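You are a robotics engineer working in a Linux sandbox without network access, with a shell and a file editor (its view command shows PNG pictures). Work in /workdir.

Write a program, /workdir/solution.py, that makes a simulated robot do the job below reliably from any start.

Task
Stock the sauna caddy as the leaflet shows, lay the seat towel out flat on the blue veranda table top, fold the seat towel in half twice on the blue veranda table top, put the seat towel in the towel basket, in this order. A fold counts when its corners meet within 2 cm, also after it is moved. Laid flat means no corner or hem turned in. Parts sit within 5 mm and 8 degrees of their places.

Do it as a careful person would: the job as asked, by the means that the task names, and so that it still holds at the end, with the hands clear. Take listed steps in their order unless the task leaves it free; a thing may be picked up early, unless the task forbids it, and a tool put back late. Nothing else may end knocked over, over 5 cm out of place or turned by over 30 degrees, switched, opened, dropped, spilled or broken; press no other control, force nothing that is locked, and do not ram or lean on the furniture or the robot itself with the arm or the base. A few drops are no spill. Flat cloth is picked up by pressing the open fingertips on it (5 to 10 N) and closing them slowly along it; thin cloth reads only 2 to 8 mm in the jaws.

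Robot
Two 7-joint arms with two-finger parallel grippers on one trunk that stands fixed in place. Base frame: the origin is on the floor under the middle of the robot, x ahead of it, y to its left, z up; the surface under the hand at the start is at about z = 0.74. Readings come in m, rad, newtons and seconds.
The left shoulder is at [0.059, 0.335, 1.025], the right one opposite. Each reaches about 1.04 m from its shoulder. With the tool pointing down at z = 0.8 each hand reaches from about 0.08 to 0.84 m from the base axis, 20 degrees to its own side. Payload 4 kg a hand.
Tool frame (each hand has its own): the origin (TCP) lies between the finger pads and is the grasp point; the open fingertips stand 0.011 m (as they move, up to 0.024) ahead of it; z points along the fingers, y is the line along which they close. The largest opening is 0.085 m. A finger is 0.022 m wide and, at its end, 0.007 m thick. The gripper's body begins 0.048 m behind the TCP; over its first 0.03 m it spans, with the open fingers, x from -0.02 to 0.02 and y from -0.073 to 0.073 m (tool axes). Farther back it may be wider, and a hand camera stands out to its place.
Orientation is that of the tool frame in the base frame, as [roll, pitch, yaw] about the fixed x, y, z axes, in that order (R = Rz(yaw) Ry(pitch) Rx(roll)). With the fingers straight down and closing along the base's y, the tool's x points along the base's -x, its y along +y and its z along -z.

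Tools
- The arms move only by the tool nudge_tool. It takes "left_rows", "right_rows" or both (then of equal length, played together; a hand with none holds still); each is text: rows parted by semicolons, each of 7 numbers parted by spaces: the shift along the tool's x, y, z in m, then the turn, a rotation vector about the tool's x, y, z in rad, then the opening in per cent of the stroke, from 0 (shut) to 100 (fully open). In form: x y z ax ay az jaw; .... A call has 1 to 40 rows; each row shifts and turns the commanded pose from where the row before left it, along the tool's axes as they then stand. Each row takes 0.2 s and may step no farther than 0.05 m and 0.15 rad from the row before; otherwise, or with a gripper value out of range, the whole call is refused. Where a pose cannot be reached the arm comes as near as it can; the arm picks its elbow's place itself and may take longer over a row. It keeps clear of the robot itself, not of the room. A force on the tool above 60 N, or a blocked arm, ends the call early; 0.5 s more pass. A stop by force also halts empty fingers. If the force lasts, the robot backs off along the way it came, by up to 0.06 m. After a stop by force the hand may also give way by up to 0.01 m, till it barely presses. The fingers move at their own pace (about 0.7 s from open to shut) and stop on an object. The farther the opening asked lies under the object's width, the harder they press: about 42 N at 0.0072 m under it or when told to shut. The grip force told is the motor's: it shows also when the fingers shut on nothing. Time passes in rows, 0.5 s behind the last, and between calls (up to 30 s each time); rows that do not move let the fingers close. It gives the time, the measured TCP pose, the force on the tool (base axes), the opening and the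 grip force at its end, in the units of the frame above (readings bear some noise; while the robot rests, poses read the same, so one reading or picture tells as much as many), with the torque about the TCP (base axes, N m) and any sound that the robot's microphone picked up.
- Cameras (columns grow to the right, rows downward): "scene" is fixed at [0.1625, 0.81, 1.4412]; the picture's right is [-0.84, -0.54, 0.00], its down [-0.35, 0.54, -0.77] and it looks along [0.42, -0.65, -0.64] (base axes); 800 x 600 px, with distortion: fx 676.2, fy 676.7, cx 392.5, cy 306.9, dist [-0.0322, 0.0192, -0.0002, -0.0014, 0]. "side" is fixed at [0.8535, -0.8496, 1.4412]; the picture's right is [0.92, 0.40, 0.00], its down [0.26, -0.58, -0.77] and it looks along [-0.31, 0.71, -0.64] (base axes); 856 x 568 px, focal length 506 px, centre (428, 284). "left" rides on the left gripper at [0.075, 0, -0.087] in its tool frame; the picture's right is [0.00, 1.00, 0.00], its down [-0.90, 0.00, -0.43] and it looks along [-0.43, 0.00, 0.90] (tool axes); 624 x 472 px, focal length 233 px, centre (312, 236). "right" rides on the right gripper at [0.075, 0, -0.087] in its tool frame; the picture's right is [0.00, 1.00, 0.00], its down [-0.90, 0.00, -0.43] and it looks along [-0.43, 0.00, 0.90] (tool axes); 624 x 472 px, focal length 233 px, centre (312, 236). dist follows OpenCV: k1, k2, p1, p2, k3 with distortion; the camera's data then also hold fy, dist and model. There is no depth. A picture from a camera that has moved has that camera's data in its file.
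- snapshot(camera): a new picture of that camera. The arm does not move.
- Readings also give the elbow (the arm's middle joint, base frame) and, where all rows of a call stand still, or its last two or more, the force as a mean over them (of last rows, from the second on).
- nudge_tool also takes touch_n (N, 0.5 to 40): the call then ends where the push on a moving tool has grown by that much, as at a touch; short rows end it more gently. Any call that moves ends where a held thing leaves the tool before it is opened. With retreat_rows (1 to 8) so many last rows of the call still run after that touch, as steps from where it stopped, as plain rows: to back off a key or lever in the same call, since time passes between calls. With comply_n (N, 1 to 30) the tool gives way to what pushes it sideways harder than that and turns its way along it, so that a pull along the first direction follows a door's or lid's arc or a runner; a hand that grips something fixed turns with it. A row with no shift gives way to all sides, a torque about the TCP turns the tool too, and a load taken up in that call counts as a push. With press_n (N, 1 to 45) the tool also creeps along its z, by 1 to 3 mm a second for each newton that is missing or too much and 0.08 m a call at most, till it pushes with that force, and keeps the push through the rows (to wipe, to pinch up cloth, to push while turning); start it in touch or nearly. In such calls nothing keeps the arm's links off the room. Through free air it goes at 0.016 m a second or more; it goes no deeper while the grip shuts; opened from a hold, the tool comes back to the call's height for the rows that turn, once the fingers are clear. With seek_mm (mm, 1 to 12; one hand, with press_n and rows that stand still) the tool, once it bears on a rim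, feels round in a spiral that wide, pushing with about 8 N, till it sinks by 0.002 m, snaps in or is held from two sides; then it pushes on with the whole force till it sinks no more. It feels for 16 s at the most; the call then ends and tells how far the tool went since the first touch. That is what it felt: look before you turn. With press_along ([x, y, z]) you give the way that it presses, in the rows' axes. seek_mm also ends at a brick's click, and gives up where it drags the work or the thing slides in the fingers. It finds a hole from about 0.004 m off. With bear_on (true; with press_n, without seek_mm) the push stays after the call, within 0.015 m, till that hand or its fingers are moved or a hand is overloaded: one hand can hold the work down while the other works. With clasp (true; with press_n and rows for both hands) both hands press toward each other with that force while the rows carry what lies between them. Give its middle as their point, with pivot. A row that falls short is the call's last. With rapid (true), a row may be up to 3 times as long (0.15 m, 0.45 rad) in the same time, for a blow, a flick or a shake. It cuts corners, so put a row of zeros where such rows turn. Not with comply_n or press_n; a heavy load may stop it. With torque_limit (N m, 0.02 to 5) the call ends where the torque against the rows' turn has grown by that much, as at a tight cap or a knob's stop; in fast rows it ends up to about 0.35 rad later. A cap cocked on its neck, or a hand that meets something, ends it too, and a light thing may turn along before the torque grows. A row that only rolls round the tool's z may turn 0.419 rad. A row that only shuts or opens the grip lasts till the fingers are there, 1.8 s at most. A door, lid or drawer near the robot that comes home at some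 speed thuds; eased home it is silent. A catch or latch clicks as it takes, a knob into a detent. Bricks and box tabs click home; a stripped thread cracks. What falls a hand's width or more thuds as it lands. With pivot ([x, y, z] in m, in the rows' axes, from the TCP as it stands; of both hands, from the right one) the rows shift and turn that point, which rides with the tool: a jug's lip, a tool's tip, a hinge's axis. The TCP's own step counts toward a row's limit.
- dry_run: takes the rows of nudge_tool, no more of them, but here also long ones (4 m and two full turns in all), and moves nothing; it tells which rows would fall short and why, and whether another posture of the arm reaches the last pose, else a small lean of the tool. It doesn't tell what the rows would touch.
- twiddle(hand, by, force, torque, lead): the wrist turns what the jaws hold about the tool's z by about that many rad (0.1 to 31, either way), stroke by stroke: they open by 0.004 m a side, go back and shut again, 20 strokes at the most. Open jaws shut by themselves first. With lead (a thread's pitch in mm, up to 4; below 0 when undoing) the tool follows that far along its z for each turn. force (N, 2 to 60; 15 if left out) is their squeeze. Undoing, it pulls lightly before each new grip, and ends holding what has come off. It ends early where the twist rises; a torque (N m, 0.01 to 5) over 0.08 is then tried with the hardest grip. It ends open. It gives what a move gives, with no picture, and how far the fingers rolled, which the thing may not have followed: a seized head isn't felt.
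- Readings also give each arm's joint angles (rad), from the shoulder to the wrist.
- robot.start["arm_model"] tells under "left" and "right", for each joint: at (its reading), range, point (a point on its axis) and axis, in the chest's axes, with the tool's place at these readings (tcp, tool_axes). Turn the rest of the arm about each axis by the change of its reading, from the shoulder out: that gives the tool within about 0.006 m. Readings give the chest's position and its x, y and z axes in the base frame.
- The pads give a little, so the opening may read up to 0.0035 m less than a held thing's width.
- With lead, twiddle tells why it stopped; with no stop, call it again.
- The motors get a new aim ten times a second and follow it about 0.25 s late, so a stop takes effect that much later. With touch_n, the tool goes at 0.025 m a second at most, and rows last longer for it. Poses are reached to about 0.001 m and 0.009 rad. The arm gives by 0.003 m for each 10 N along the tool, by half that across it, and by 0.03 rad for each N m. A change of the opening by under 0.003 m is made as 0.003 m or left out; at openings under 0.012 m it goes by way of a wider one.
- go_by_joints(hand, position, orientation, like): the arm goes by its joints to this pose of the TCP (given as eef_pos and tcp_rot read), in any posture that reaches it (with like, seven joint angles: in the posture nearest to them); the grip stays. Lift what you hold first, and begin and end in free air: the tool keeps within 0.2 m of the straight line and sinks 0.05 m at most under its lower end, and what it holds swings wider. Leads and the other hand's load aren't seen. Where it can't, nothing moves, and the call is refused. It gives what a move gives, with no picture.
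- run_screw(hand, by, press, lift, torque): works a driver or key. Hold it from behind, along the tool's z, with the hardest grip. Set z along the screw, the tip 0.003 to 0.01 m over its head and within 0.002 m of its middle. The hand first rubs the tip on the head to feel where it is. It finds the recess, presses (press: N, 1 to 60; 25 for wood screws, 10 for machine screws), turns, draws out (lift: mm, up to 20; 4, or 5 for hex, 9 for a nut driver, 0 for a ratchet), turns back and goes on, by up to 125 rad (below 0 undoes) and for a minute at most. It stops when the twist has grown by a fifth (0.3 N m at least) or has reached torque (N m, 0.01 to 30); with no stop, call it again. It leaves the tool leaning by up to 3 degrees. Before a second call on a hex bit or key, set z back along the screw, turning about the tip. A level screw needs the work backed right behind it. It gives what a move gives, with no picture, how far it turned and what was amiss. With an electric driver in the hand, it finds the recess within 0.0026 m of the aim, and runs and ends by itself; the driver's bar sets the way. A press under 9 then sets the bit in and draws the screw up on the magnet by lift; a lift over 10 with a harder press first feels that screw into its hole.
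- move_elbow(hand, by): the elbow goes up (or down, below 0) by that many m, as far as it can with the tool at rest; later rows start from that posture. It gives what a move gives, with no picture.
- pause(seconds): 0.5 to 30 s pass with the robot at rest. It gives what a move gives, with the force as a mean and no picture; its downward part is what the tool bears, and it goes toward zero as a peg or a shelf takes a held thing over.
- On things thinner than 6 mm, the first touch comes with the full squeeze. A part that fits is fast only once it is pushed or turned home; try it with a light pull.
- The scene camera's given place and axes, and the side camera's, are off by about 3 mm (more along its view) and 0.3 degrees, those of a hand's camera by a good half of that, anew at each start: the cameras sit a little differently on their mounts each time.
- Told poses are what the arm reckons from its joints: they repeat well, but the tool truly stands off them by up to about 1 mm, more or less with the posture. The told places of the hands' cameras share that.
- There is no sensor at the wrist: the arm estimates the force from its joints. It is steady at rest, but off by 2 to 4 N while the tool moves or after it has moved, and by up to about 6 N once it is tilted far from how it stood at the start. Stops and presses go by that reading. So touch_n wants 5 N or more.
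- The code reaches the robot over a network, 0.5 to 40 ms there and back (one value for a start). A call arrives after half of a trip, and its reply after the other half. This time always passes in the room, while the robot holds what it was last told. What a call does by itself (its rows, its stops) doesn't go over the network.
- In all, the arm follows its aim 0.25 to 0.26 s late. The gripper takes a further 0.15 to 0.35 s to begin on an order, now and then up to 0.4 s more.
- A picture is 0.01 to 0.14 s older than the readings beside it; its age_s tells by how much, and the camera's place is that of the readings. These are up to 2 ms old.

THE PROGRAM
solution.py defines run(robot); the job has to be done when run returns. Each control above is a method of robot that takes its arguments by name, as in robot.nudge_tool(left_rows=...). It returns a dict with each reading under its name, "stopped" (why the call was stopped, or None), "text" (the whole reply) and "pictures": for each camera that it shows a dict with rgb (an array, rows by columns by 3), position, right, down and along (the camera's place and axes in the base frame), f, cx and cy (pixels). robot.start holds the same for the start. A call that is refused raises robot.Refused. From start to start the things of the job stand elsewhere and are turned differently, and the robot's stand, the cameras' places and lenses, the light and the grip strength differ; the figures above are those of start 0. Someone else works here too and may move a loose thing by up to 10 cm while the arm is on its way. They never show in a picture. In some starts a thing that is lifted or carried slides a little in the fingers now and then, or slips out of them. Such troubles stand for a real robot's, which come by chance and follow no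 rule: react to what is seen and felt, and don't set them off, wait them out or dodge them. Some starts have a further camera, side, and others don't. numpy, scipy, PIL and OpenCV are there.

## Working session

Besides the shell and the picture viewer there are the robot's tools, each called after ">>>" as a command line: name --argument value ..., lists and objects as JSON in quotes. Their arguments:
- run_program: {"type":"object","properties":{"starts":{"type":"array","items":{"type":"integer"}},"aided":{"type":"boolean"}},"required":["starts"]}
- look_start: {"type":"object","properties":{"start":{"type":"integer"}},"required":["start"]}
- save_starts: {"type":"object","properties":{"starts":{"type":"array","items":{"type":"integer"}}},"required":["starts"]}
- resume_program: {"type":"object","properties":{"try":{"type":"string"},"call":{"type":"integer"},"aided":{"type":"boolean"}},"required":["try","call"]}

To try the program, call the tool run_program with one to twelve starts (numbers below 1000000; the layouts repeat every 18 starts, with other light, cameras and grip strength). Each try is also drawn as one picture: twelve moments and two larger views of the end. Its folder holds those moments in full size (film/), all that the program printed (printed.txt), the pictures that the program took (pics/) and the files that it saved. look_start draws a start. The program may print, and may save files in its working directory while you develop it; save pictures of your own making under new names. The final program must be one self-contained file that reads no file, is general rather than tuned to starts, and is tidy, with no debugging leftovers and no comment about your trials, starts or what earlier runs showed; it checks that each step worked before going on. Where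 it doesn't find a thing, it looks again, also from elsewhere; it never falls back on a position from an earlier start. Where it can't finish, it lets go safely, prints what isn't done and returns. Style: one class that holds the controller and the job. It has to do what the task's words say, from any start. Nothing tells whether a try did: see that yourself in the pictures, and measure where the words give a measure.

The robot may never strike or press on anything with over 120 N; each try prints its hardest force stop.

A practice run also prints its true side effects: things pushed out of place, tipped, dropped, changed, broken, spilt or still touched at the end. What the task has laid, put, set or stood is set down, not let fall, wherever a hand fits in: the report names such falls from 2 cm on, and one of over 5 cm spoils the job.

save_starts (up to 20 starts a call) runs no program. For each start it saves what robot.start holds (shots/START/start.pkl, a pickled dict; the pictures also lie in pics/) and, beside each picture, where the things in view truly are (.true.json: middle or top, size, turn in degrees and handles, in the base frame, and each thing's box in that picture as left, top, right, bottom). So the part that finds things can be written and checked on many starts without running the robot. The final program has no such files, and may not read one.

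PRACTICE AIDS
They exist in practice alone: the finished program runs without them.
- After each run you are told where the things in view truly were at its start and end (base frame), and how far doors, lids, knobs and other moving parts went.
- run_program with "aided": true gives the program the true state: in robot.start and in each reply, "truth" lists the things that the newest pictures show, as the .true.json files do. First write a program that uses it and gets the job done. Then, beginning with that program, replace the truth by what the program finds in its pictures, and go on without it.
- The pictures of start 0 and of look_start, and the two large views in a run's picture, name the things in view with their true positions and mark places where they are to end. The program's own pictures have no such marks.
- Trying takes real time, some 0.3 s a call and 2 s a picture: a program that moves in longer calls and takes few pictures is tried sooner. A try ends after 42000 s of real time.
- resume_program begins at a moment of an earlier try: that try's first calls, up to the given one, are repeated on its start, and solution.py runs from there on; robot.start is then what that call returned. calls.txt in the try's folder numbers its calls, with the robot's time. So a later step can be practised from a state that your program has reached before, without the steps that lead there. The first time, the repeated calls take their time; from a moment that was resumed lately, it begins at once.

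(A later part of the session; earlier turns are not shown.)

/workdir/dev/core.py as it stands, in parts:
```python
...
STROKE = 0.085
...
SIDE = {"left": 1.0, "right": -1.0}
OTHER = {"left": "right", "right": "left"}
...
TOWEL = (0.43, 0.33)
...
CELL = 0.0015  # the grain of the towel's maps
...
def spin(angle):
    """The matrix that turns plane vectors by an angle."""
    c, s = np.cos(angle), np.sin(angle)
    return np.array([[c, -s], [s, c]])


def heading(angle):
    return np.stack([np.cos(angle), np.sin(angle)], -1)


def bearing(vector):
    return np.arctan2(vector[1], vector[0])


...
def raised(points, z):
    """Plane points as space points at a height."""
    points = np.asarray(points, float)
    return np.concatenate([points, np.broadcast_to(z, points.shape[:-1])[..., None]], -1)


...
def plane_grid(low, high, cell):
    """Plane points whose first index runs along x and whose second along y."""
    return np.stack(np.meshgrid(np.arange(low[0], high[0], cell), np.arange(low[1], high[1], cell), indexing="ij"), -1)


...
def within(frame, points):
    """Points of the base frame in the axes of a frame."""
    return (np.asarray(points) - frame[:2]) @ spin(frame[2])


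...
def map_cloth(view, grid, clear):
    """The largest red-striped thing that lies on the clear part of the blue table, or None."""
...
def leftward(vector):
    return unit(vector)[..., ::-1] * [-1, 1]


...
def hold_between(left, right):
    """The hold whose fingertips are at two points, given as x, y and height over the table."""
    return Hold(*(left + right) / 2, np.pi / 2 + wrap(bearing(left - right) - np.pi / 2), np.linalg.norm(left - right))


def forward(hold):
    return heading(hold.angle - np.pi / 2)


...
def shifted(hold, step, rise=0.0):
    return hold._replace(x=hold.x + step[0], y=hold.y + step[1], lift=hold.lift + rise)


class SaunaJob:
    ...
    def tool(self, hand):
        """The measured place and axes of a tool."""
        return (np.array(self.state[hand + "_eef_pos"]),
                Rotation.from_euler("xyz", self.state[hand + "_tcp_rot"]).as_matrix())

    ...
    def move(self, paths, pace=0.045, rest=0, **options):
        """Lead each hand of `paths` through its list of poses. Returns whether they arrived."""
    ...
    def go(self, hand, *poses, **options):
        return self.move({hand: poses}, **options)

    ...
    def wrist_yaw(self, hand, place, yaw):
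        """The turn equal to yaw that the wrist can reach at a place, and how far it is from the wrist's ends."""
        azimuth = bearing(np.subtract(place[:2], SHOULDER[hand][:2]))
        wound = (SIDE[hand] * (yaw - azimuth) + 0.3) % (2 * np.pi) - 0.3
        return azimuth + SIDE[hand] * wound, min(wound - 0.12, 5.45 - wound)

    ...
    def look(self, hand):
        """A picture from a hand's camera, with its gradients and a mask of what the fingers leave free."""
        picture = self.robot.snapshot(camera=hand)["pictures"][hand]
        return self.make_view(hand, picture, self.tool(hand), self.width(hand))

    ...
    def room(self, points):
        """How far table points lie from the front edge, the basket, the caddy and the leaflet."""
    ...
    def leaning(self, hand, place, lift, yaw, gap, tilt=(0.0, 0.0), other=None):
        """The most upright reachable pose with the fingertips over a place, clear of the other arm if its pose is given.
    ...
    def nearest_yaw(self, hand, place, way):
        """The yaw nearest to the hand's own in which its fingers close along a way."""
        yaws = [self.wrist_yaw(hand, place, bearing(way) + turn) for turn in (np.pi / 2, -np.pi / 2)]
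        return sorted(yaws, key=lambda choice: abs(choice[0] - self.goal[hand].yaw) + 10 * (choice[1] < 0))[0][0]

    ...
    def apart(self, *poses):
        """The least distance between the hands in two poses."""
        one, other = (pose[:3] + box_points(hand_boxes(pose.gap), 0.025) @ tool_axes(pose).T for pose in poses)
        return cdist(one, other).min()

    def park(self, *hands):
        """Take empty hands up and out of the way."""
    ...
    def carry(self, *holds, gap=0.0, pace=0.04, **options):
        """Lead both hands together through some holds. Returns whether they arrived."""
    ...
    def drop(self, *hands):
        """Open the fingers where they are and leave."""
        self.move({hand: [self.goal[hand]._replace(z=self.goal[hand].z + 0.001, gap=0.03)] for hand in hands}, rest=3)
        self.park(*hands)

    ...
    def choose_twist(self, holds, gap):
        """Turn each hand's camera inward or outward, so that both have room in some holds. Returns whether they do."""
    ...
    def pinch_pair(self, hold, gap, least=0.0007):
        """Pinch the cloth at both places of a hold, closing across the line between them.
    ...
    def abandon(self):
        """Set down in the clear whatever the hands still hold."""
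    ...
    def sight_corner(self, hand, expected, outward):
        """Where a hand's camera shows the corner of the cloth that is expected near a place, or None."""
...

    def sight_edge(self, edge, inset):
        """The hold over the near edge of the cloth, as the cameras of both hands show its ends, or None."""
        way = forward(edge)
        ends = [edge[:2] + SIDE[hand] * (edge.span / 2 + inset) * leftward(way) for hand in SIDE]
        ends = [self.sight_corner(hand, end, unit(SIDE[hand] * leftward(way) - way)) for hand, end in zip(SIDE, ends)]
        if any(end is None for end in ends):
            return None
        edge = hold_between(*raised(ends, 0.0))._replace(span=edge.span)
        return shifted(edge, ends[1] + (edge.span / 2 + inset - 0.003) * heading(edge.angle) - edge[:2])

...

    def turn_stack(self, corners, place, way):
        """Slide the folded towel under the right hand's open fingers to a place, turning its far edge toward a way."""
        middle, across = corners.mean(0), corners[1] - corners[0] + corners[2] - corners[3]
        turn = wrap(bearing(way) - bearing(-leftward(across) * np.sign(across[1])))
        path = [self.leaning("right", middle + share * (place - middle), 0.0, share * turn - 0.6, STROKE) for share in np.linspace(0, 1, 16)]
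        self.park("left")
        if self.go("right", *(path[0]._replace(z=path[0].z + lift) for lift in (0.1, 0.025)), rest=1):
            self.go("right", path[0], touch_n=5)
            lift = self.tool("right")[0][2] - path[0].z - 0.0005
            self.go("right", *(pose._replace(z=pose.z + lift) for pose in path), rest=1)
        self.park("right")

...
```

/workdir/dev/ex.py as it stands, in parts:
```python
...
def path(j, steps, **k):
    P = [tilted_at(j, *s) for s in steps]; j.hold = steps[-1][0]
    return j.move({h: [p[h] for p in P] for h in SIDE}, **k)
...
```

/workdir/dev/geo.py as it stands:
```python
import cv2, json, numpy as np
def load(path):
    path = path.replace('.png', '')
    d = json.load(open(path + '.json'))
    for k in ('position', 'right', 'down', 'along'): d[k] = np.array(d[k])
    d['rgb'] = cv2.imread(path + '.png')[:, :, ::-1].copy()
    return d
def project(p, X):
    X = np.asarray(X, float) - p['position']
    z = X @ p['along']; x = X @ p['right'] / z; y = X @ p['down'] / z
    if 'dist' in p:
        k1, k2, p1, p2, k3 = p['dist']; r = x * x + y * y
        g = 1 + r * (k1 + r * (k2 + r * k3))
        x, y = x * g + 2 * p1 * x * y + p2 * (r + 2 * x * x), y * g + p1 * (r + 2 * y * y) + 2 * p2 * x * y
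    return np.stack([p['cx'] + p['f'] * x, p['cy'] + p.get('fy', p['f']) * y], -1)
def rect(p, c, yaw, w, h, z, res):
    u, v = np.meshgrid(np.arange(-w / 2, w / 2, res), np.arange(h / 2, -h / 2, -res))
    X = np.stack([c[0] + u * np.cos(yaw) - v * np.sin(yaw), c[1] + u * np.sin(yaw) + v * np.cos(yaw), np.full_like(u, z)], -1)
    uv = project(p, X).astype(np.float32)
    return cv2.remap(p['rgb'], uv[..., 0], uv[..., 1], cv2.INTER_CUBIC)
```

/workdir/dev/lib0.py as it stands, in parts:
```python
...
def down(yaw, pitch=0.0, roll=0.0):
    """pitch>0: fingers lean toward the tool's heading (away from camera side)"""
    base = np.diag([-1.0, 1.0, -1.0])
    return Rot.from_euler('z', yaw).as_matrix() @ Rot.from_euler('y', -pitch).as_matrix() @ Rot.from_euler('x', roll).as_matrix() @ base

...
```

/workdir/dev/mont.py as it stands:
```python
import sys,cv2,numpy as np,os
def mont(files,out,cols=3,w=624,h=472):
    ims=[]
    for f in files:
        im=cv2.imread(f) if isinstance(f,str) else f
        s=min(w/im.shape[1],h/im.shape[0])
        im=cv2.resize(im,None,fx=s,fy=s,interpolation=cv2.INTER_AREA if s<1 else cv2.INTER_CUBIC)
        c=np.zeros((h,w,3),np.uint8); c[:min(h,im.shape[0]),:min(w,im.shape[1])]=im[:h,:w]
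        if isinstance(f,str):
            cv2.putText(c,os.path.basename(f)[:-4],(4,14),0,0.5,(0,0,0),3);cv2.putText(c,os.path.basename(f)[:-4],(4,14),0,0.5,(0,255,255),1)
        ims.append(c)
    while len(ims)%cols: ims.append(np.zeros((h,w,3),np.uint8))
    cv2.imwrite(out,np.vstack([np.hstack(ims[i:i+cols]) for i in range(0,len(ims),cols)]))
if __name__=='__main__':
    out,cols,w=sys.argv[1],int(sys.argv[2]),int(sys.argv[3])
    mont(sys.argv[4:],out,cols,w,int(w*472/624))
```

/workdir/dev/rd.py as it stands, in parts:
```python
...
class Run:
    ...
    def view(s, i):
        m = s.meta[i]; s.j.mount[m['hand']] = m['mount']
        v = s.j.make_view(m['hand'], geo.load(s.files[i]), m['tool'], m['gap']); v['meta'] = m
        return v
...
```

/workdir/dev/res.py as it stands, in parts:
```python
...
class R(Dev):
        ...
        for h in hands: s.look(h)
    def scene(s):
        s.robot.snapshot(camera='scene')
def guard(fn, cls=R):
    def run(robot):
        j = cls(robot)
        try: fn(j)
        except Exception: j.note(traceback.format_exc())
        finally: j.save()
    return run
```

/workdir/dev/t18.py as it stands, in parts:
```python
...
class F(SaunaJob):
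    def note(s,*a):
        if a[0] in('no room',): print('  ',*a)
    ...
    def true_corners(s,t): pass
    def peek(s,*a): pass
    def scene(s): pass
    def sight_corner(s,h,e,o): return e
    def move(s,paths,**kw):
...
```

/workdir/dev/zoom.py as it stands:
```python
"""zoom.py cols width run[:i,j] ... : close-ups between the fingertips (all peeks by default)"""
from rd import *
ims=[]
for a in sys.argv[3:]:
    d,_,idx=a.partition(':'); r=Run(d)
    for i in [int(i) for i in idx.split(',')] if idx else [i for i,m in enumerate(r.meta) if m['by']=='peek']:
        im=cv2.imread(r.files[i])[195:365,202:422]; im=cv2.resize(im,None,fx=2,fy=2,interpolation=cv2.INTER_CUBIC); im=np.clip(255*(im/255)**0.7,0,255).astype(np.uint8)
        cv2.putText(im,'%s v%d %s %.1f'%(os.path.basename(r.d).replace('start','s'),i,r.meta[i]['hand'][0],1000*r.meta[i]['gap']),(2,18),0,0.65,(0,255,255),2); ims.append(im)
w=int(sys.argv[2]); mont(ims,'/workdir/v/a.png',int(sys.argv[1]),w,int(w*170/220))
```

View /workdir/v/a.png

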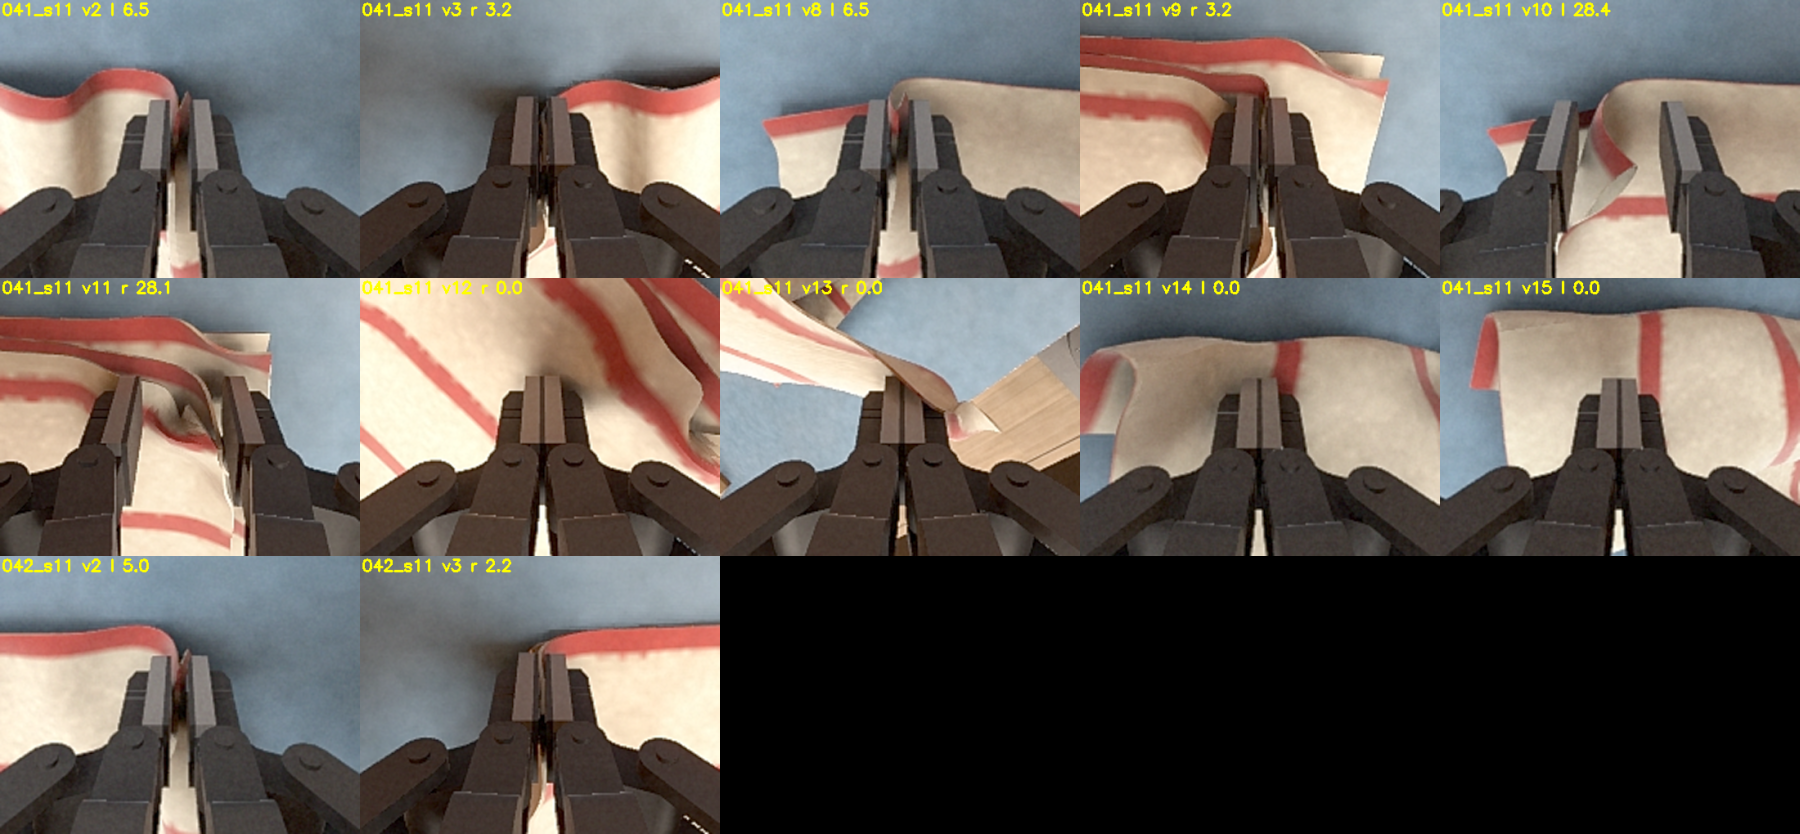

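```bash
cd /workdir
python - <<'E'
s=open('dev/core.py').read()
old=s[s.index("    def sight_edge("):s.index("    def turn_stack(")]
new='''    def sight_edge(self, edge):
        """The hold over the cloth's near edge, which the hands' cameras look for in front of and behind a hold."""
        way, ends = forward(edge), []
        for hand in SIDE:
            end = edge[:2] + SIDE[hand] * edge.span / 2 * leftward(way)
            grid = plane_grid(end - 0.15, end + 0.15, CELL)
            cloth = map_cloth(self.look(hand), grid, self.room(grid).min(-1) > 0.005)
            points = np.zeros((0, 2)) if cloth is None else within((*end, bearing(way)), cloth.outline)
            ahead = points[(np.abs(points[:, 0]) < 0.03) & (np.abs(SIDE[hand] * points[:, 1] + 0.015) < 0.012), 0]
            self.note("edge", hand, end, len(ahead) and np.median(ahead))
            ends.append(end + (np.median(ahead) if len(ahead) > 5 else 0.0) * way)
        return hold_between(*raised(ends, 0.0))

    def fold_second(self, corners):
        """Fold the halved towel again by bringing its far edge over to its near one."""
        ends = [sorted(pair, key=lambda corner: -corner[1]) for pair in np.split(corners[np.argsort(corners[:, 0])], 2)]
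        near, far = (hold_between(*raised(pair, 0.0)) for pair in ends)
        depth, inset, gap = self.DEPTH2, self.INSET2, self.DEPTH2 + 0.012
        grip = shifted(far, (gap / 2 - depth) * forward(far))._replace(span=far.span - 2 * inset, tilt=-0.05)
        near = shifted(near, (far.span - near.span) / 2 * heading(near.angle))._replace(span=grip.span)
        way, flap = forward(near), TOWEL[1] / 2 - depth
        arc = [shifted(near, (TOWEL[1] / 2 + flap * np.cos(angle)) * way, 0.8 * flap * np.sin(angle)) for angle in np.arange(0.5, 2.4, 0.3)]
        if not (self.choose_twist([grip] + arc, gap) and self.pinch_pair(grip, gap, least=0.0017)):
            return self.drop(*SIDE)
        if not self.carry(*arc, pace=0.02, rest=1):
            return self.abandon()
        self.true_corners("over")
        near = self.sight_edge(near)
        way = forward(near)
        self.carry(shifted(near, (depth + 0.012) * way, 0.035), shifted(near, (depth - self.OVER) * way, 0.014), pace=0.015, rest=1)
        self.true_corners("down")
        self.carry(shifted(self.hold, -0.012 * way), gap=0.028, rest=3)
        self.true_corners("open")
        self.peek(*SIDE)
        self.carry(self.hold._replace(lift=0.13), gap=0.028)
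        self.note("near", near)
        for hand in ("right", "left"):
            corner = near[:2] + SIDE[hand] * near.span / 2 * heading(near.angle)
            self.iron(hand, corner, spin(-SIDE[hand] * self.SLANT) @ -way, self.IRON if hand == "right" else (0.011,))
        self.park(*SIDE)

    def iron(self, hand, corner, outward, lifts):
        """Stroke outward over a corner of the folded towel while the other hand pins it down."""
        other, spot, gap = OTHER[hand], corner - 0.16 * outward, 0.02
        pin = self.leaning(other, spot, 0.0, self.wrist_yaw(other, spot, bearing(outward))[0], 0.03, 0.2 * outward)
        yaw = self.nearest_yaw(hand, corner, outward)
        at = lambda along, lift: self.leaning(hand, corner + (along - 0.012) * outward, lift, yaw, gap, -0.4 * outward)
        self.note("iron", np.round(pin, 2), np.round(at(-0.06, 0.05), 2), self.apart(pin, at(-0.06, 0.05)))
        self.move({hand: [self.leaning(hand, corner + 0.06 * outward, 0.13, yaw, gap)],
                   other: [self.leaning(other, spot - 0.06 * outward, 0.13, pin.yaw, pin.gap)]})
        self.go(other, pin._replace(z=pin.z + 0.06), pin._replace(z=pin.z + 0.03), rest=1)
        self.go(other, pin._replace(z=pin.z - 0.002), rest=2)
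        self.note("pin", self.state[other + "_ft_force"], self.tool(other)[0][2] - pin.z)
        for lift in lifts:
            if lift > 0:
                self.go(hand, at(-0.06, 0.06), at(-0.06, lift + 0.004), rest=1)
                self.go(hand, at(-0.035, lift), at(0.015, lift), at(0.025, 0.06), pace=0.012)
            else:
                self.go(hand, at(-0.004, 0.04), at(-0.004, 0.012), rest=1)
                self.go(hand, at(-0.004, 0.001), rest=2)
                self.go(hand, at(-0.004, 0.06))
            self.true_corners(f"skim {lift}")
            self.peek(hand)
        self.move({hand: [at(0.025, 0.13)], other: [pin._replace(z=pin.z + 0.13)]})

'''
open('dev/core.py','w').write(s.replace(old,new))
s=open('dev/ir14.py').read()
s=s[:s.index('BASE =')]+'''BASE = dict(LANDING=0.04, DEPTH2=0.048, INSET2=0.018, OVER=0.004, IRON=(0.013, 0.011, 0.009, 0), SLANT=0.5, DEPTH3=0.05, LIFT3=0.062, STOW=False)
VARIANTS = [{}, dict(DEPTH2=0.041)]
run = guard(main)
'''
open('dev/ir14.py','w').write(s)
s=open('dev/t18.py').read()
s=s.replace("def sight_corner(s,h,e,o): return e","def sight_edge(s,e): return e")
open('dev/t18.py','w').write(s)
E
sed -n '/^def within/,/^def part_contour/p' dev/core.py; echo 0 > dev/count.txt; cd /tmp; timeout 500 python /workdir/dev/t18.py 2>&1 | cut -c1-200 | tail -12
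```

```text
def within(frame, points):
    """Points of the base frame in the axes of a frame."""
    return (np.asarray(points) - frame[:2]) @ spin(frame[2])


def part_contour(part, foot, axis, eye):
start10 [0.49 0.11] [(True, [-1, -1], [0.0, 0.32]), (None, [1, -2], [0.41, 0.41])]
start11 [0.49  0.025] [(True, [-1, -1], [0.0, 0.16]), (None, [1, -2], [0.41, 0.41])]
start12 [0.485 0.015] [(True, [-1, -1], [0.0, 0.12]), (None, [1, -2], [0.41, 0.41])]
start13 [ 0.48  -0.025] [(True, [-1, -1], [0.0, 0.04]), (None, [1, -2], [0.41, 0.41])]
start14 [0.48 0.11] [(True, [-1, -1], [0.0, 0.3]), (None, [1, -2], [0.41, 0.41])]
start15 [ 0.565 -0.01 ] [(True, [-1, -1], [0.0, 0.26]), (None, [1, -2], [0.41, 0.41])]
start16 [0.44  0.015] [(True, [-1, -1], [0.0, 0.02]), (None, [1, -2], [0.41, 0.41])]
start17 [0.48  0.135] [(True, [-1, -1], [0.0, 0.35]), (None, [1, -2], [0.41, 0.41])]
_start6 [0.445 0.04 ] [(True, [-1, -1], [0.0, 0.08]), (None, [1, -2], [0.41, 0.41])]
_start7 [0.46 0.02] [(True, [-1, -1], [0.0, 0.08]), (None, [1, -2], [0.41, 0.41])]
_start8 [0.48  0.005] [(True, [-1, -1], [0.0, 0.08]), (None, [1, -2], [0.41, 0.41])]
_start9 [0.505 0.03 ] [(True, [-1, -1], [0.0, 0.2]), (None, [1, -2], [0.41, 0.41])]
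```

```bash
cd /workdir; sed -i 's/corner = near\[:2\] + SIDE\[hand\] \* near.span \/ 2 \* heading(near.angle)/corner = near[:2] + SIDE[hand] * (near.span \/ 2 + 0.013) * heading(near.angle)/' dev/core.py; grep -n "0.013) \* heading" dev/core.py
```

```text
1376:            corner = near[:2] + SIDE[hand] * (near.span / 2 + 0.013) * heading(near.angle)
```

>>> resume_program --try "033_start11" --call 248 --aided true

```text
start 11: the program ran to its end; ended at 530 s after 63 calls; force stops 0; side effects: none; picture: runs/043_start11/film.png
truly, at the start (base frame, m): sauna caddy middle [0.518, 0.431, 0.751], turned -89.0 degrees; brown scent bottle middle [0.473, 0.252, 0.785], turned -10.0 degrees; green scent bottle middle [0.456, 0.054, 0.785], turned 76.0 degrees; grey scent bottle middle [0.583, 0.138, 0.785], turned 20.0 degrees; foot balm pot middle [0.299, 0.191, 0.766], turned 135.0 degrees; round yellow soap middle [0.364, 0.019, 0.758], turned -65.0 degrees; round bath brush middle [0.482, 0.181, 0.773], turned -59.0 degrees; berry cordial can middle [0.591, 0.212, 0.786], turned 46.0 degrees; berry cordial can middle [0.641, -0.006, 0.786], turned 26.0 degrees; seat towel middle [0.446, -0.115, 0.759], its own corners [[0.456, -0.01, 0.741], [0.511, -0.158, 0.741], [0.392, -0.23, 0.742], [0.347, -0.063, 0.756]], 27% lying open; blue veranda table top top [0.62, -0.05, 0.74], turned -90.0 degrees; towel basket top [0.538, -0.43, 0.745], turned -114.0 degrees; towel basket middle [0.538, -0.43, 0.76], turned -114.0 degrees; sauna caddy leaflet middle [0.83, 0.223, 0.873], turned -95.0 degrees
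truly, at the end (base frame, m): sauna caddy middle [0.518, 0.431, 0.751], turned -89.0 degrees; brown scent bottle middle [0.561, 0.468, 0.793], turned -92.0 degrees; green scent bottle middle [0.563, 0.397, 0.793], turned 136.0 degrees; grey scent bottle middle [0.483, 0.466, 0.793], turned 19.0 degrees; foot balm pot middle [0.484, 0.395, 0.774], turned 135.0 degrees; round yellow soap middle [0.405, 0.463, 0.766], turned -65.0 degrees; round bath brush middle [0.407, 0.393, 0.781], turned -59.0 degrees; berry cordial can middle [0.639, 0.399, 0.794], turned 39.0 degrees; berry cordial can middle [0.637, 0.47, 0.794], turned 25.0 degrees; seat towel middle [0.411, 0.05, 0.745], its own corners [[0.32, -0.051, 0.741], [0.318, -0.055, 0.744], [0.316, -0.046, 0.746], [0.445, 0.021, 0.767]], 26% lying open; blue veranda table top top [0.62, -0.05, 0.74], turned -90.0 degrees; towel basket top [0.538, -0.43, 0.745], turned -114.0 degrees; towel basket middle [0.538, -0.43, 0.76], turned -114.0 degrees; sauna caddy leaflet middle [0.83, 0.223, 0.873], turned -95.0 degrees
```

>>> resume_program --try "033_start11" --call 248 --aided true

```text
start 11: the program ran to its end; ended at 529 s after 63 calls; force stops 0; side effects: none; picture: runs/044_start11/film.png
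truly, at the start (base frame, m): sauna caddy middle [0.518, 0.431, 0.751], turned -89.0 degrees; brown scent bottle middle [0.473, 0.252, 0.785], turned -10.0 degrees; green scent bottle middle [0.456, 0.054, 0.785], turned 76.0 degrees; grey scent bottle middle [0.583, 0.138, 0.785], turned 20.0 degrees; foot balm pot middle [0.299, 0.191, 0.766], turned 135.0 degrees; round yellow soap middle [0.364, 0.019, 0.758], turned -65.0 degrees; round bath brush middle [0.482, 0.181, 0.773], turned -59.0 degrees; berry cordial can middle [0.591, 0.212, 0.786], turned 46.0 degrees; berry cordial can middle [0.641, -0.006, 0.786], turned 26.0 degrees; seat towel middle [0.446, -0.115, 0.759], its own corners [[0.456, -0.01, 0.741], [0.511, -0.158, 0.741], [0.392, -0.23, 0.742], [0.347, -0.063, 0.756]], 27% lying open; blue veranda table top top [0.62, -0.05, 0.74], turned -90.0 degrees; towel basket top [0.538, -0.43, 0.745], turned -114.0 degrees; towel basket middle [0.538, -0.43, 0.76], turned -114.0 degrees; sauna caddy leaflet middle [0.83, 0.223, 0.873], turned -95.0 degrees
truly, at the end (base frame, m): sauna caddy middle [0.518, 0.431, 0.751], turned -89.0 degrees; brown scent bottle middle [0.561, 0.468, 0.793], turned -92.0 degrees; green scent bottle middle [0.563, 0.397, 0.793], turned 136.0 degrees; grey scent bottle middle [0.483, 0.466, 0.793], turned 19.0 degrees; foot balm pot middle [0.484, 0.395, 0.774], turned 135.0 degrees; round yellow soap middle [0.405, 0.463, 0.766], turned -65.0 degrees; round bath brush middle [0.407, 0.393, 0.781], turned -59.0 degrees; berry cordial can middle [0.639, 0.399, 0.794], turned 39.0 degrees; berry cordial can middle [0.637, 0.47, 0.794], turned 25.0 degrees; seat towel middle [0.413, 0.046, 0.744], its own corners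 [[0.334, -0.058, 0.741], [0.332, -0.062, 0.745], [0.326, -0.055, 0.747], [0.363, -0.056, 0.749]], 27% lying open; blue veranda table top top [0.62, -0.05, 0.74], turned -90.0 degrees; towel basket top [0.538, -0.43, 0.745], turned -114.0 degrees; towel basket middle [0.538, -0.43, 0.76], turned -114.0 degrees; sauna caddy leaflet middle [0.83, 0.223, 0.873], turned -95.0 degrees
```

```bash
cd /workdir; for d in $(ls -d runs/0* | tail -2); do echo $d; tail -n +13 $d/log.txt | grep -v "touch\|iron" | cut -c1-200; done; python dev/zoom.py 5 360 043_start11 044_start11
```

```text
runs/043_start11
[12 v1 t455 r41] shut [(0.0083, [3.2, 0.6, 6.6]), (0.0043, [4.6, 0.1, 6.3])]
[13 v1 t458 r58] eased [0.0058, 0.0032]
[17 v3 t462 r78] C over [[330, -57, 0], [332, -58, 16], [412, -54, 100], [413, -48, 92]] 0.843
[18 v4 t462 r78] edge left [0.3283 0.1414] 0.001948834280717851
[19 v5 t462 r79] edge right [ 0.3247 -0.0417] 0.00648796458390928
[21 v5 t465 r91] C down [[324, -58, 0], [327, -57, 21], [376, -53, 44], [377, -47, 36]] 0.788
[23 v5 t466 r98] C open [[322, -59, 0], [324, -60, 17], [352, -42, 48], [353, -45, 29]] 0.789
[26 v7 t467 r102] near Hold(x=np.float64(0.3307136283983837), y=np.float64(0.04974494894162121), lift=np.float64(0.0), angle=np.float64(1.5762646003419931), span=np.float64(0.18315000752282287), tilt=
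[29 v7 t472 r109] pin [0.9, 1.1, 7.7] 0.002361187725185898
[32 v7 t477 r137] C skim 0.013 [[323, -58, 0], [322, -63, 4], [317, -53, 8], [336, -47, 7]] 0.763
[36 v8 t482 r164] C skim 0.011 [[323, -58, 0], [322, -63, 4], [317, -53, 7], [336, -46, 7]] 0.763
[40 v9 t486 r188] C skim 0.009 [[320, -52, 0], [319, -56, 7], [317, -47, 9], [445, 25, 24]] 0.771
[45 v10 t490 r203] C skim 0 [[320, -52, 0], [318, -56, 4], [316, -47, 5], [445, 25, 24]] 0.771
[50 v11 t496 r213] pin [1.8, -0.9, 8.1] 0.003861187725185844
  [52] !! left hand out of reach, approached as far as the arm can: row 3 (row 3: joint 4 at its end (1 is at the shoulder); short by 0.004 m and 0.0 rad)
[53 v11 t500 r227] C skim 0.011 [[320, -51, 0], [318, -55, 3], [316, -46, 5], [445, 21, 26]] 0.768
  [56] !! left hand out of reach, approached as far as the arm can: row 23 (row 23: joint 6, 7 at its end (1 is at the shoulder); short by 0.004 m and 0.052 rad)
  [57] !! left hand out of reach, approached as far as the arm can: row 1 (row 1: joint 6, 7 at its end (1 is at the shoulder); short by 0.007 m and 0.0 rad)
[62 v13 t530 r249] sheet [5. 2. 7. 6.] stray 4.2 area 1.066
[63 v13 t530 r250] C fold [[320, -51, 0], [318, -55, 3], [316, -46, 5], [445, 21, 26]] 0.768
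[63 v13 t530 r250] == fold 149
runs/044_start11
[12 v1 t456 r36] shut [(0.0104, [3.7, 1.1, 5.5]), (0.004, [3.0, -2.8, 6.7])]
[13 v1 t458 r45] eased [0.0101, 0.0032]
[17 v3 t462 r60] C over [[333, -58, 1], [336, -59, 17], [406, -57, 103], [407, -42, 98]] 0.845
[18 v4 t462 r61] edge left [0.328  0.1413] 0.006462881992329018
[19 v5 t462 r62] edge right [ 0.3238 -0.0417] 0.016953023964577867
[21 v5 t464 r71] C down [[333, -58, 0], [337, -58, 20], [378, -55, 44], [379, -40, 39]] 0.786
[23 v5 t465 r78] C open [[334, -59, 0], [335, -61, 14], [353, -50, 42], [362, -50, 15]] 0.783
[26 v7 t467 r83] near Hold(x=np.float64(0.33757460588204613), y=np.float64(0.04955117092133539), lift=np.float64(0.0), angle=np.float64(1.6050882282866392), span=np.float64(0.18339731485911734), tilt=
[29 v7 t472 r92] pin [1.8, 0.1, 9.2] 0.00316118772518581
[32 v7 t477 r118] C skim 0.013 [[334, -59, 0], [332, -63, 5], [327, -56, 7], [361, -54, 8]] 0.768
[36 v8 t482 r147] C skim 0.011 [[334, -59, 0], [332, -63, 5], [327, -56, 7], [362, -55, 8]] 0.767
[40 v9 t486 r176] C skim 0.009 [[334, -59, 0], [332, -63, 5], [327, -56, 7], [362, -55, 8]] 0.767
[45 v10 t490 r195] C skim 0 [[333, -58, 0], [331, -63, 4], [326, -56, 6], [363, -56, 7]] 0.767
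[50 v11 t496 r204] pin [2.5, -1.0, 8.5] 0.003761187725185855
  [52] !! left hand out of reach, approached as far as the arm can: row 3 (row 3: joint 4 at its end (1 is at the shoulder); short by 0.003 m and 0.0 rad)
[53 v11 t499 r217] C skim 0.011 [[334, -58, 0], [332, -62, 5], [327, -55, 6], [364, -56, 8]] 0.764
  [56] !! left hand out of reach, approached as far as the arm can: row 23 (row 23: joint 6, 7 at its end (1 is at the shoulder); short by 0.003 m and 0.052 rad)
  [57] !! left hand out of reach, approached as far as the arm can: row 1 (row 1: joint 6, 7 at its end (1 is at the shoulder); short by 0.006 m and 0.0 rad)
[62 v13 t529 r241] sheet [7. 8. 6. 2.] stray 5.7 area 1.077
[63 v13 t529 r242] C fold [[334, -58, 0], [332, -62, 4], [326, -55, 6], [363, -56, 8]] 0.765
[63 v13 t529 r242] == fold 37
```

View /workdir/v/a.png

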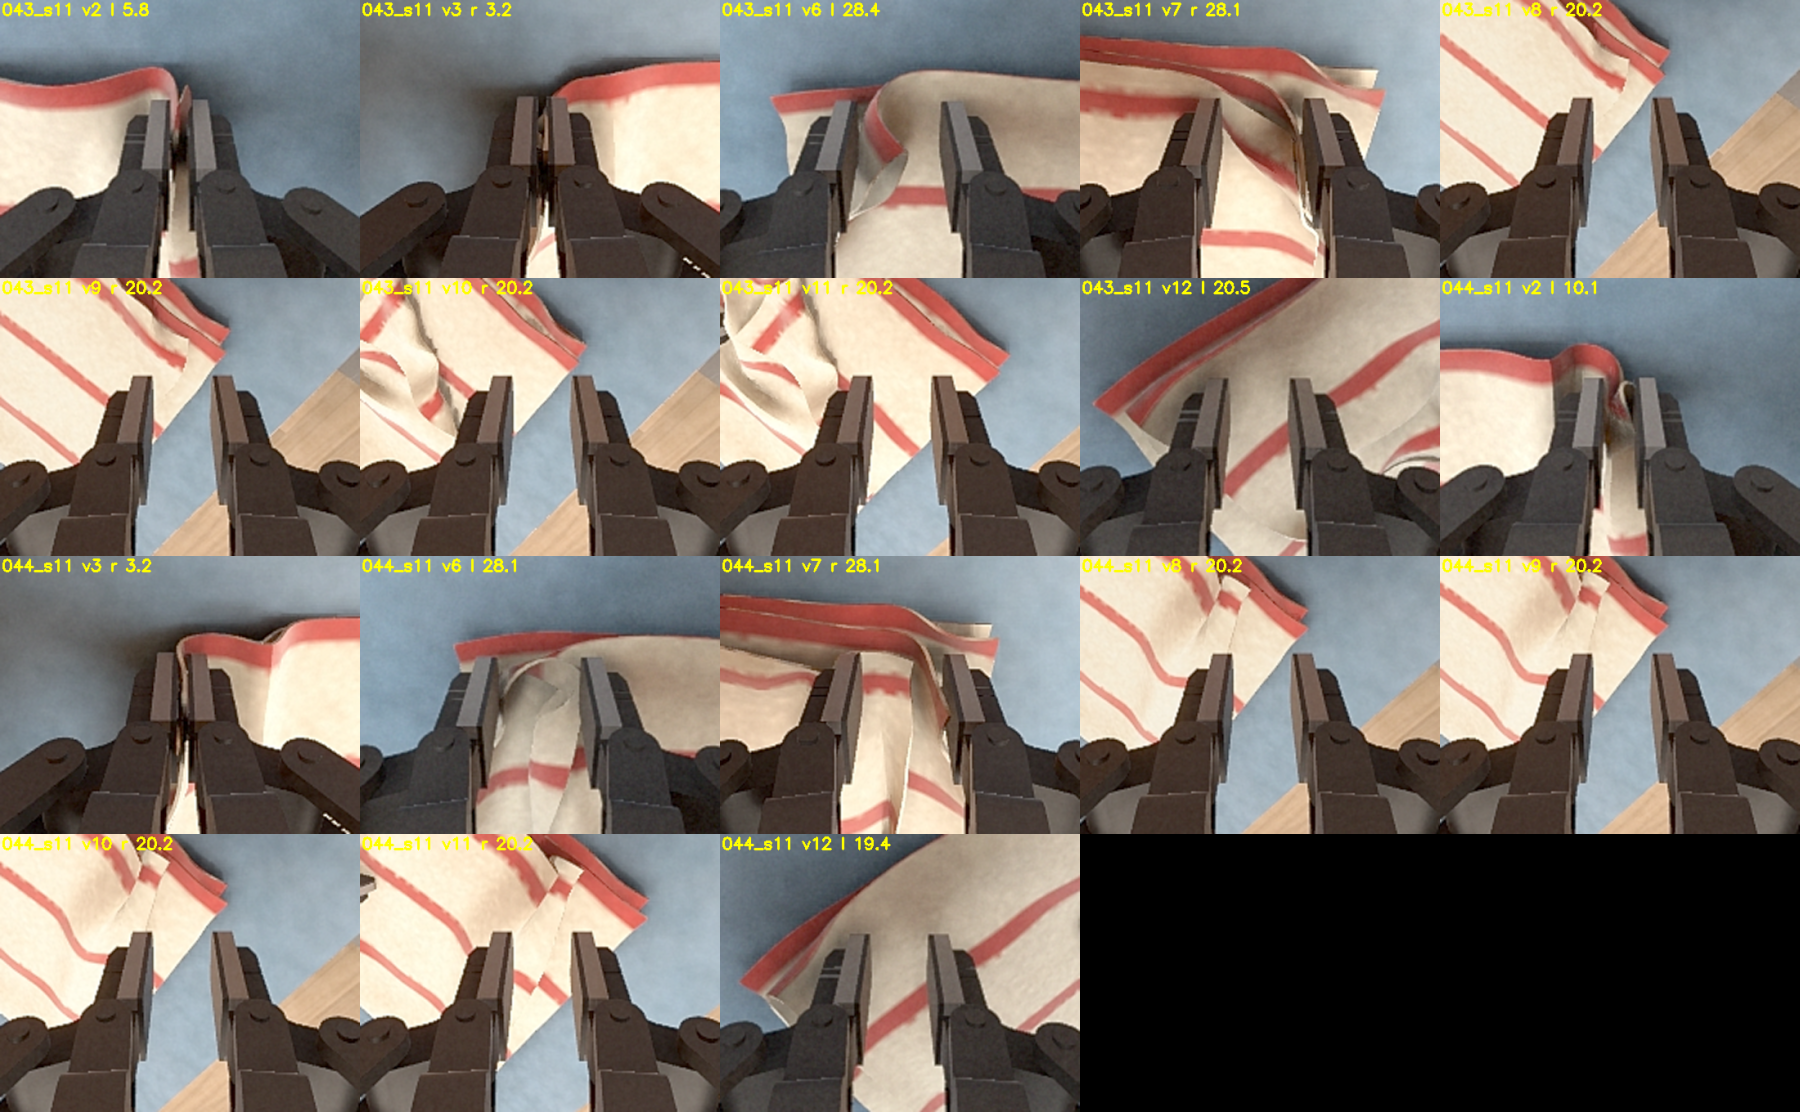

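```bash
cd /workdir
python - <<'E'
s=open('dev/res.py').read()
s=s.replace("    def scene(s):","""    def side(s, place, way=(0.0, 1.0), hand='right', lean=0.55, lift=0.05):
        way = np.array(way); old = s.goal[hand]
        yaw = s.wrist_yaw(hand, place, bearing(way))[0]
        s.go(hand, s.leaning(hand, place, 0.13, yaw, STROKE), s.leaning(hand, place, lift, yaw, STROKE, lean * way), rest=2); s.look(hand)
        s.go(hand, s.leaning(hand, place, 0.13, yaw, STROKE))
    def scene(s):""")
open('dev/res.py','w').write(s)
s=open('dev/core.py').read()
s=s.replace("""        for hand in ("right", "left"):
            corner = near[:2]""","""        self.park("left")
        spot = near[:2] + 0.09 * way - 0.055 * heading(near.angle)
        self.side(spot)
        for hand in ("right",):
            corner = near[:2]""")
s=s.replace("""self.IRON if hand == "right" else (0.011,))
""","""self.IRON if hand == "right" else (0.011,))
        self.park("left")
        self.side(spot)
""")
s=s.replace("corner - 0.16 * outward, 0.02","corner - self.PIN * outward, 0.02")
s=s.replace("self.sight_edge(near)\n","self.sight_edge(near)\n")
open('dev/core.py','w').write(s)
s=open('dev/ir14.py').read()
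s=s[:s.index('BASE =')]+'''BASE = dict(LANDING=0.04, DEPTH2=0.048, INSET2=0.018, OVER=0.004, IRON=(0.013,), SLANT=0.5, PIN=0.16, DEPTH3=0.05, LIFT3=0.062, STOW=False)
VARIANTS = [{}, dict(SLANT=0.9, PIN=0.17)]
run = guard(main)
'''
open('dev/ir14.py','w').write(s)
E
cat > dev/sidev.py <<'E'
"""sidev.py cols width run ... : the side views"""
from rd import *
ims=[]
for a in sys.argv[3:]:
    r=Run(a)
    for i,m in enumerate(r.meta):
        if m['by']=='side':
            im=cv2.imread(r.files[i])[40:260,62:562]; im=cv2.resize(im,None,fx=2,fy=2,interpolation=cv2.INTER_CUBIC)
            cv2.putText(im,'%s v%d'%(os.path.basename(r.d),i),(2,24),0,0.9,(0,255,255),2); ims.append(im)
w=int(sys.argv[2]); mont(ims,'/workdir/v/a.png',int(sys.argv[1]),w,int(w*220/500))
E
echo 0 > dev/count.txt; python -c "
import sys; sys.path.insert(0,'dev'); import ir14"
```

```text
(no output)
```

>>> resume_program --try "033_start11" --call 248 --aided true

```text
start 11: the program ran to its end; ended at 516 s after 46 calls; force stops 0; side effects: none; picture: runs/045_start11/film.png
truly, at the start (base frame, m): sauna caddy middle [0.518, 0.431, 0.751], turned -89.0 degrees; brown scent bottle middle [0.473, 0.252, 0.785], turned -10.0 degrees; green scent bottle middle [0.456, 0.054, 0.785], turned 76.0 degrees; grey scent bottle middle [0.583, 0.138, 0.785], turned 20.0 degrees; foot balm pot middle [0.299, 0.191, 0.766], turned 135.0 degrees; round yellow soap middle [0.364, 0.019, 0.758], turned -65.0 degrees; round bath brush middle [0.482, 0.181, 0.773], turned -59.0 degrees; berry cordial can middle [0.591, 0.212, 0.786], turned 46.0 degrees; berry cordial can middle [0.641, -0.006, 0.786], turned 26.0 degrees; seat towel middle [0.446, -0.115, 0.759], its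 own corners [[0.456, -0.01, 0.741], [0.511, -0.158, 0.741], [0.392, -0.23, 0.742], [0.347, -0.063, 0.756]], 27% lying open; blue veranda table top top [0.62, -0.05, 0.74], turned -90.0 degrees; towel basket top [0.538, -0.43, 0.745], turned -114.0 degrees; towel basket middle [0.538, -0.43, 0.76], turned -114.0 degrees; sauna caddy leaflet middle [0.83, 0.223, 0.873], turned -95.0 degrees
truly, at the end (base frame, m): sauna caddy middle [0.518, 0.431, 0.751], turned -89.0 degrees; brown scent bottle middle [0.561, 0.468, 0.793], turned -92.0 degrees; green scent bottle middle [0.563, 0.397, 0.793], turned 136.0 degrees; grey scent bottle middle [0.483, 0.466, 0.793], turned 19.0 degrees; foot balm pot middle [0.484, 0.395, 0.774], turned 135.0 degrees; round yellow soap middle [0.405, 0.463, 0.766], turned -65.0 degrees; round bath brush middle [0.407, 0.393, 0.781], turned -59.0 degrees; berry cordial can middle [0.639, 0.399, 0.794], turned 39.0 degrees; berry cordial can middle [0.637, 0.47, 0.794], turned 25.0 degrees; seat towel middle [0.407, 0.044, 0.744], its own corners [[0.323, -0.057, 0.741], [0.322, -0.061, 0.75], [0.316, -0.05, 0.752], [0.343, -0.048, 0.749]], 27% lying open; blue veranda table top top [0.62, -0.05, 0.74], turned -90.0 degrees; towel basket top [0.538, -0.43, 0.745], turned -114.0 degrees; towel basket middle [0.538, -0.43, 0.76], turned -114.0 degrees; sauna caddy leaflet middle [0.83, 0.223, 0.873], turned -95.0 degrees
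```

>>> resume_program --try "033_start11" --call 248 --aided true

```text
start 11: the program ran to its end; ended at 519 s after 46 calls; force stops 0; side effects: none; picture: runs/046_start11/film.png
truly, at the start (base frame, m): sauna caddy middle [0.518, 0.431, 0.751], turned -89.0 degrees; brown scent bottle middle [0.473, 0.252, 0.785], turned -10.0 degrees; green scent bottle middle [0.456, 0.054, 0.785], turned 76.0 degrees; grey scent bottle middle [0.583, 0.138, 0.785], turned 20.0 degrees; foot balm pot middle [0.299, 0.191, 0.766], turned 135.0 degrees; round yellow soap middle [0.364, 0.019, 0.758], turned -65.0 degrees; round bath brush middle [0.482, 0.181, 0.773], turned -59.0 degrees; berry cordial can middle [0.591, 0.212, 0.786], turned 46.0 degrees; berry cordial can middle [0.641, -0.006, 0.786], turned 26.0 degrees; seat towel middle [0.446, -0.115, 0.759], its own corners [[0.456, -0.01, 0.741], [0.511, -0.158, 0.741], [0.392, -0.23, 0.742], [0.347, -0.063, 0.756]], 27% lying open; blue veranda table top top [0.62, -0.05, 0.74], turned -90.0 degrees; towel basket top [0.538, -0.43, 0.745], turned -114.0 degrees; towel basket middle [0.538, -0.43, 0.76], turned -114.0 degrees; sauna caddy leaflet middle [0.83, 0.223, 0.873], turned -95.0 degrees
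truly, at the end (base frame, m): sauna caddy middle [0.518, 0.431, 0.751], turned -89.0 degrees; brown scent bottle middle [0.561, 0.468, 0.793], turned -92.0 degrees; green scent bottle middle [0.563, 0.397, 0.793], turned 136.0 degrees; grey scent bottle middle [0.483, 0.466, 0.793], turned 19.0 degrees; foot balm pot middle [0.484, 0.395, 0.774], turned 135.0 degrees; round yellow soap middle [0.405, 0.463, 0.766], turned -65.0 degrees; round bath brush middle [0.407, 0.393, 0.781], turned -59.0 degrees; berry cordial can middle [0.639, 0.399, 0.794], turned 39.0 degrees; berry cordial can middle [0.637, 0.47, 0.794], turned 25.0 degrees; seat towel middle [0.405, 0.046, 0.744], its own corners [[0.326, -0.06, 0.741], [0.325, -0.064, 0.748], [0.322, -0.052, 0.75], [0.349, -0.05, 0.747]], 27% lying open; blue veranda table top top [0.62, -0.05, 0.74], turned -90.0 degrees; towel basket top [0.538, -0.43, 0.745], turned -114.0 degrees; towel basket middle [0.538, -0.43, 0.76], turned -114.0 degrees; sauna caddy leaflet middle [0.83, 0.223, 0.873], turned -95.0 degrees
```

```bash
cd /workdir; L=$(ls -d runs/0* | tail -2); for d in $L; do echo $d; tail -n +13 $d/log.txt | grep -v "touch\|iron\|near" | cut -c1-200; done; python dev/sidev.py 2 900 $L
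```

```text
runs/045_start11
[12 v1 t456 r42] shut [(0.0076, [2.1, 0.5, 7.0]), (0.0032, [5.7, -0.8, 6.5])]
[13 v1 t458 r59] eased [0.0061, 0.0032]
[17 v3 t462 r82] C over [[332, -58, 0], [334, -59, 16], [411, -53, 101], [412, -50, 85]] 0.844
[18 v4 t462 r83] edge left [0.3283 0.1413] 0.004136809738076127
[19 v5 t462 r83] edge right [ 0.3237 -0.0417] 0.008646269247427705
[21 v5 t464 r95] C down [[325, -57, 0], [329, -57, 21], [376, -52, 44], [377, -50, 28]] 0.787
[23 v5 t465 r101] C open [[321, -57, 0], [324, -58, 17], [353, -36, 50], [357, -42, 28]] 0.791
[33 v8 t488 r126] pin [0.7, 0.8, 8.8] 0.003261187725185799
[36 v8 t493 r149] C skim 0.013 [[323, -57, 0], [322, -61, 9], [316, -50, 11], [343, -48, 8]] 0.765
[45 v11 t516 r166] sheet [ 6.  1. 11. 12.] stray 7.3 area 1.093
[46 v11 t516 r167] C fold [[323, -57, 0], [322, -61, 9], [316, -50, 11], [343, -48, 8]] 0.765
[46 v11 t516 r167] == fold 27
runs/046_start11
[12 v1 t455 r42] shut [(0.0076, [2.8, 0.2, 6.2]), (0.004, [5.5, -0.8, 6.0])]
[13 v1 t458 r55] eased [0.0061, 0.004]
[17 v3 t462 r76] C over [[330, -59, 0], [333, -60, 16], [409, -55, 98], [411, -50, 75]] 0.841
[18 v4 t462 r77] edge left [0.3282 0.1414] 0.0031601209136260175
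[19 v5 t462 r78] edge right [ 0.3238 -0.0417] 0.015244712235039416
[21 v5 t464 r89] C down [[329, -59, 0], [333, -59, 20], [383, -51, 43], [384, -47, 20]] 0.787
[23 v5 t465 r96] C open [[326, -60, 0], [328, -61, 17], [361, -38, 50], [365, -42, 24]] 0.791
[33 v8 t489 r118] pin [1.2, 1.7, 9.1] 0.002761187725185854
[36 v8 t494 r134] C skim 0.013 [[326, -60, 0], [325, -64, 7], [322, -52, 9], [349, -50, 6]] 0.762
[45 v11 t518 r152] sheet [ 6.  2. 14.  6.] stray 8.5 area 1.091
[46 v11 t518 r153] C fold [[326, -60, 0], [325, -64, 7], [322, -52, 9], [349, -50, 6]] 0.762
[46 v11 t518 r153] == fold 27
```

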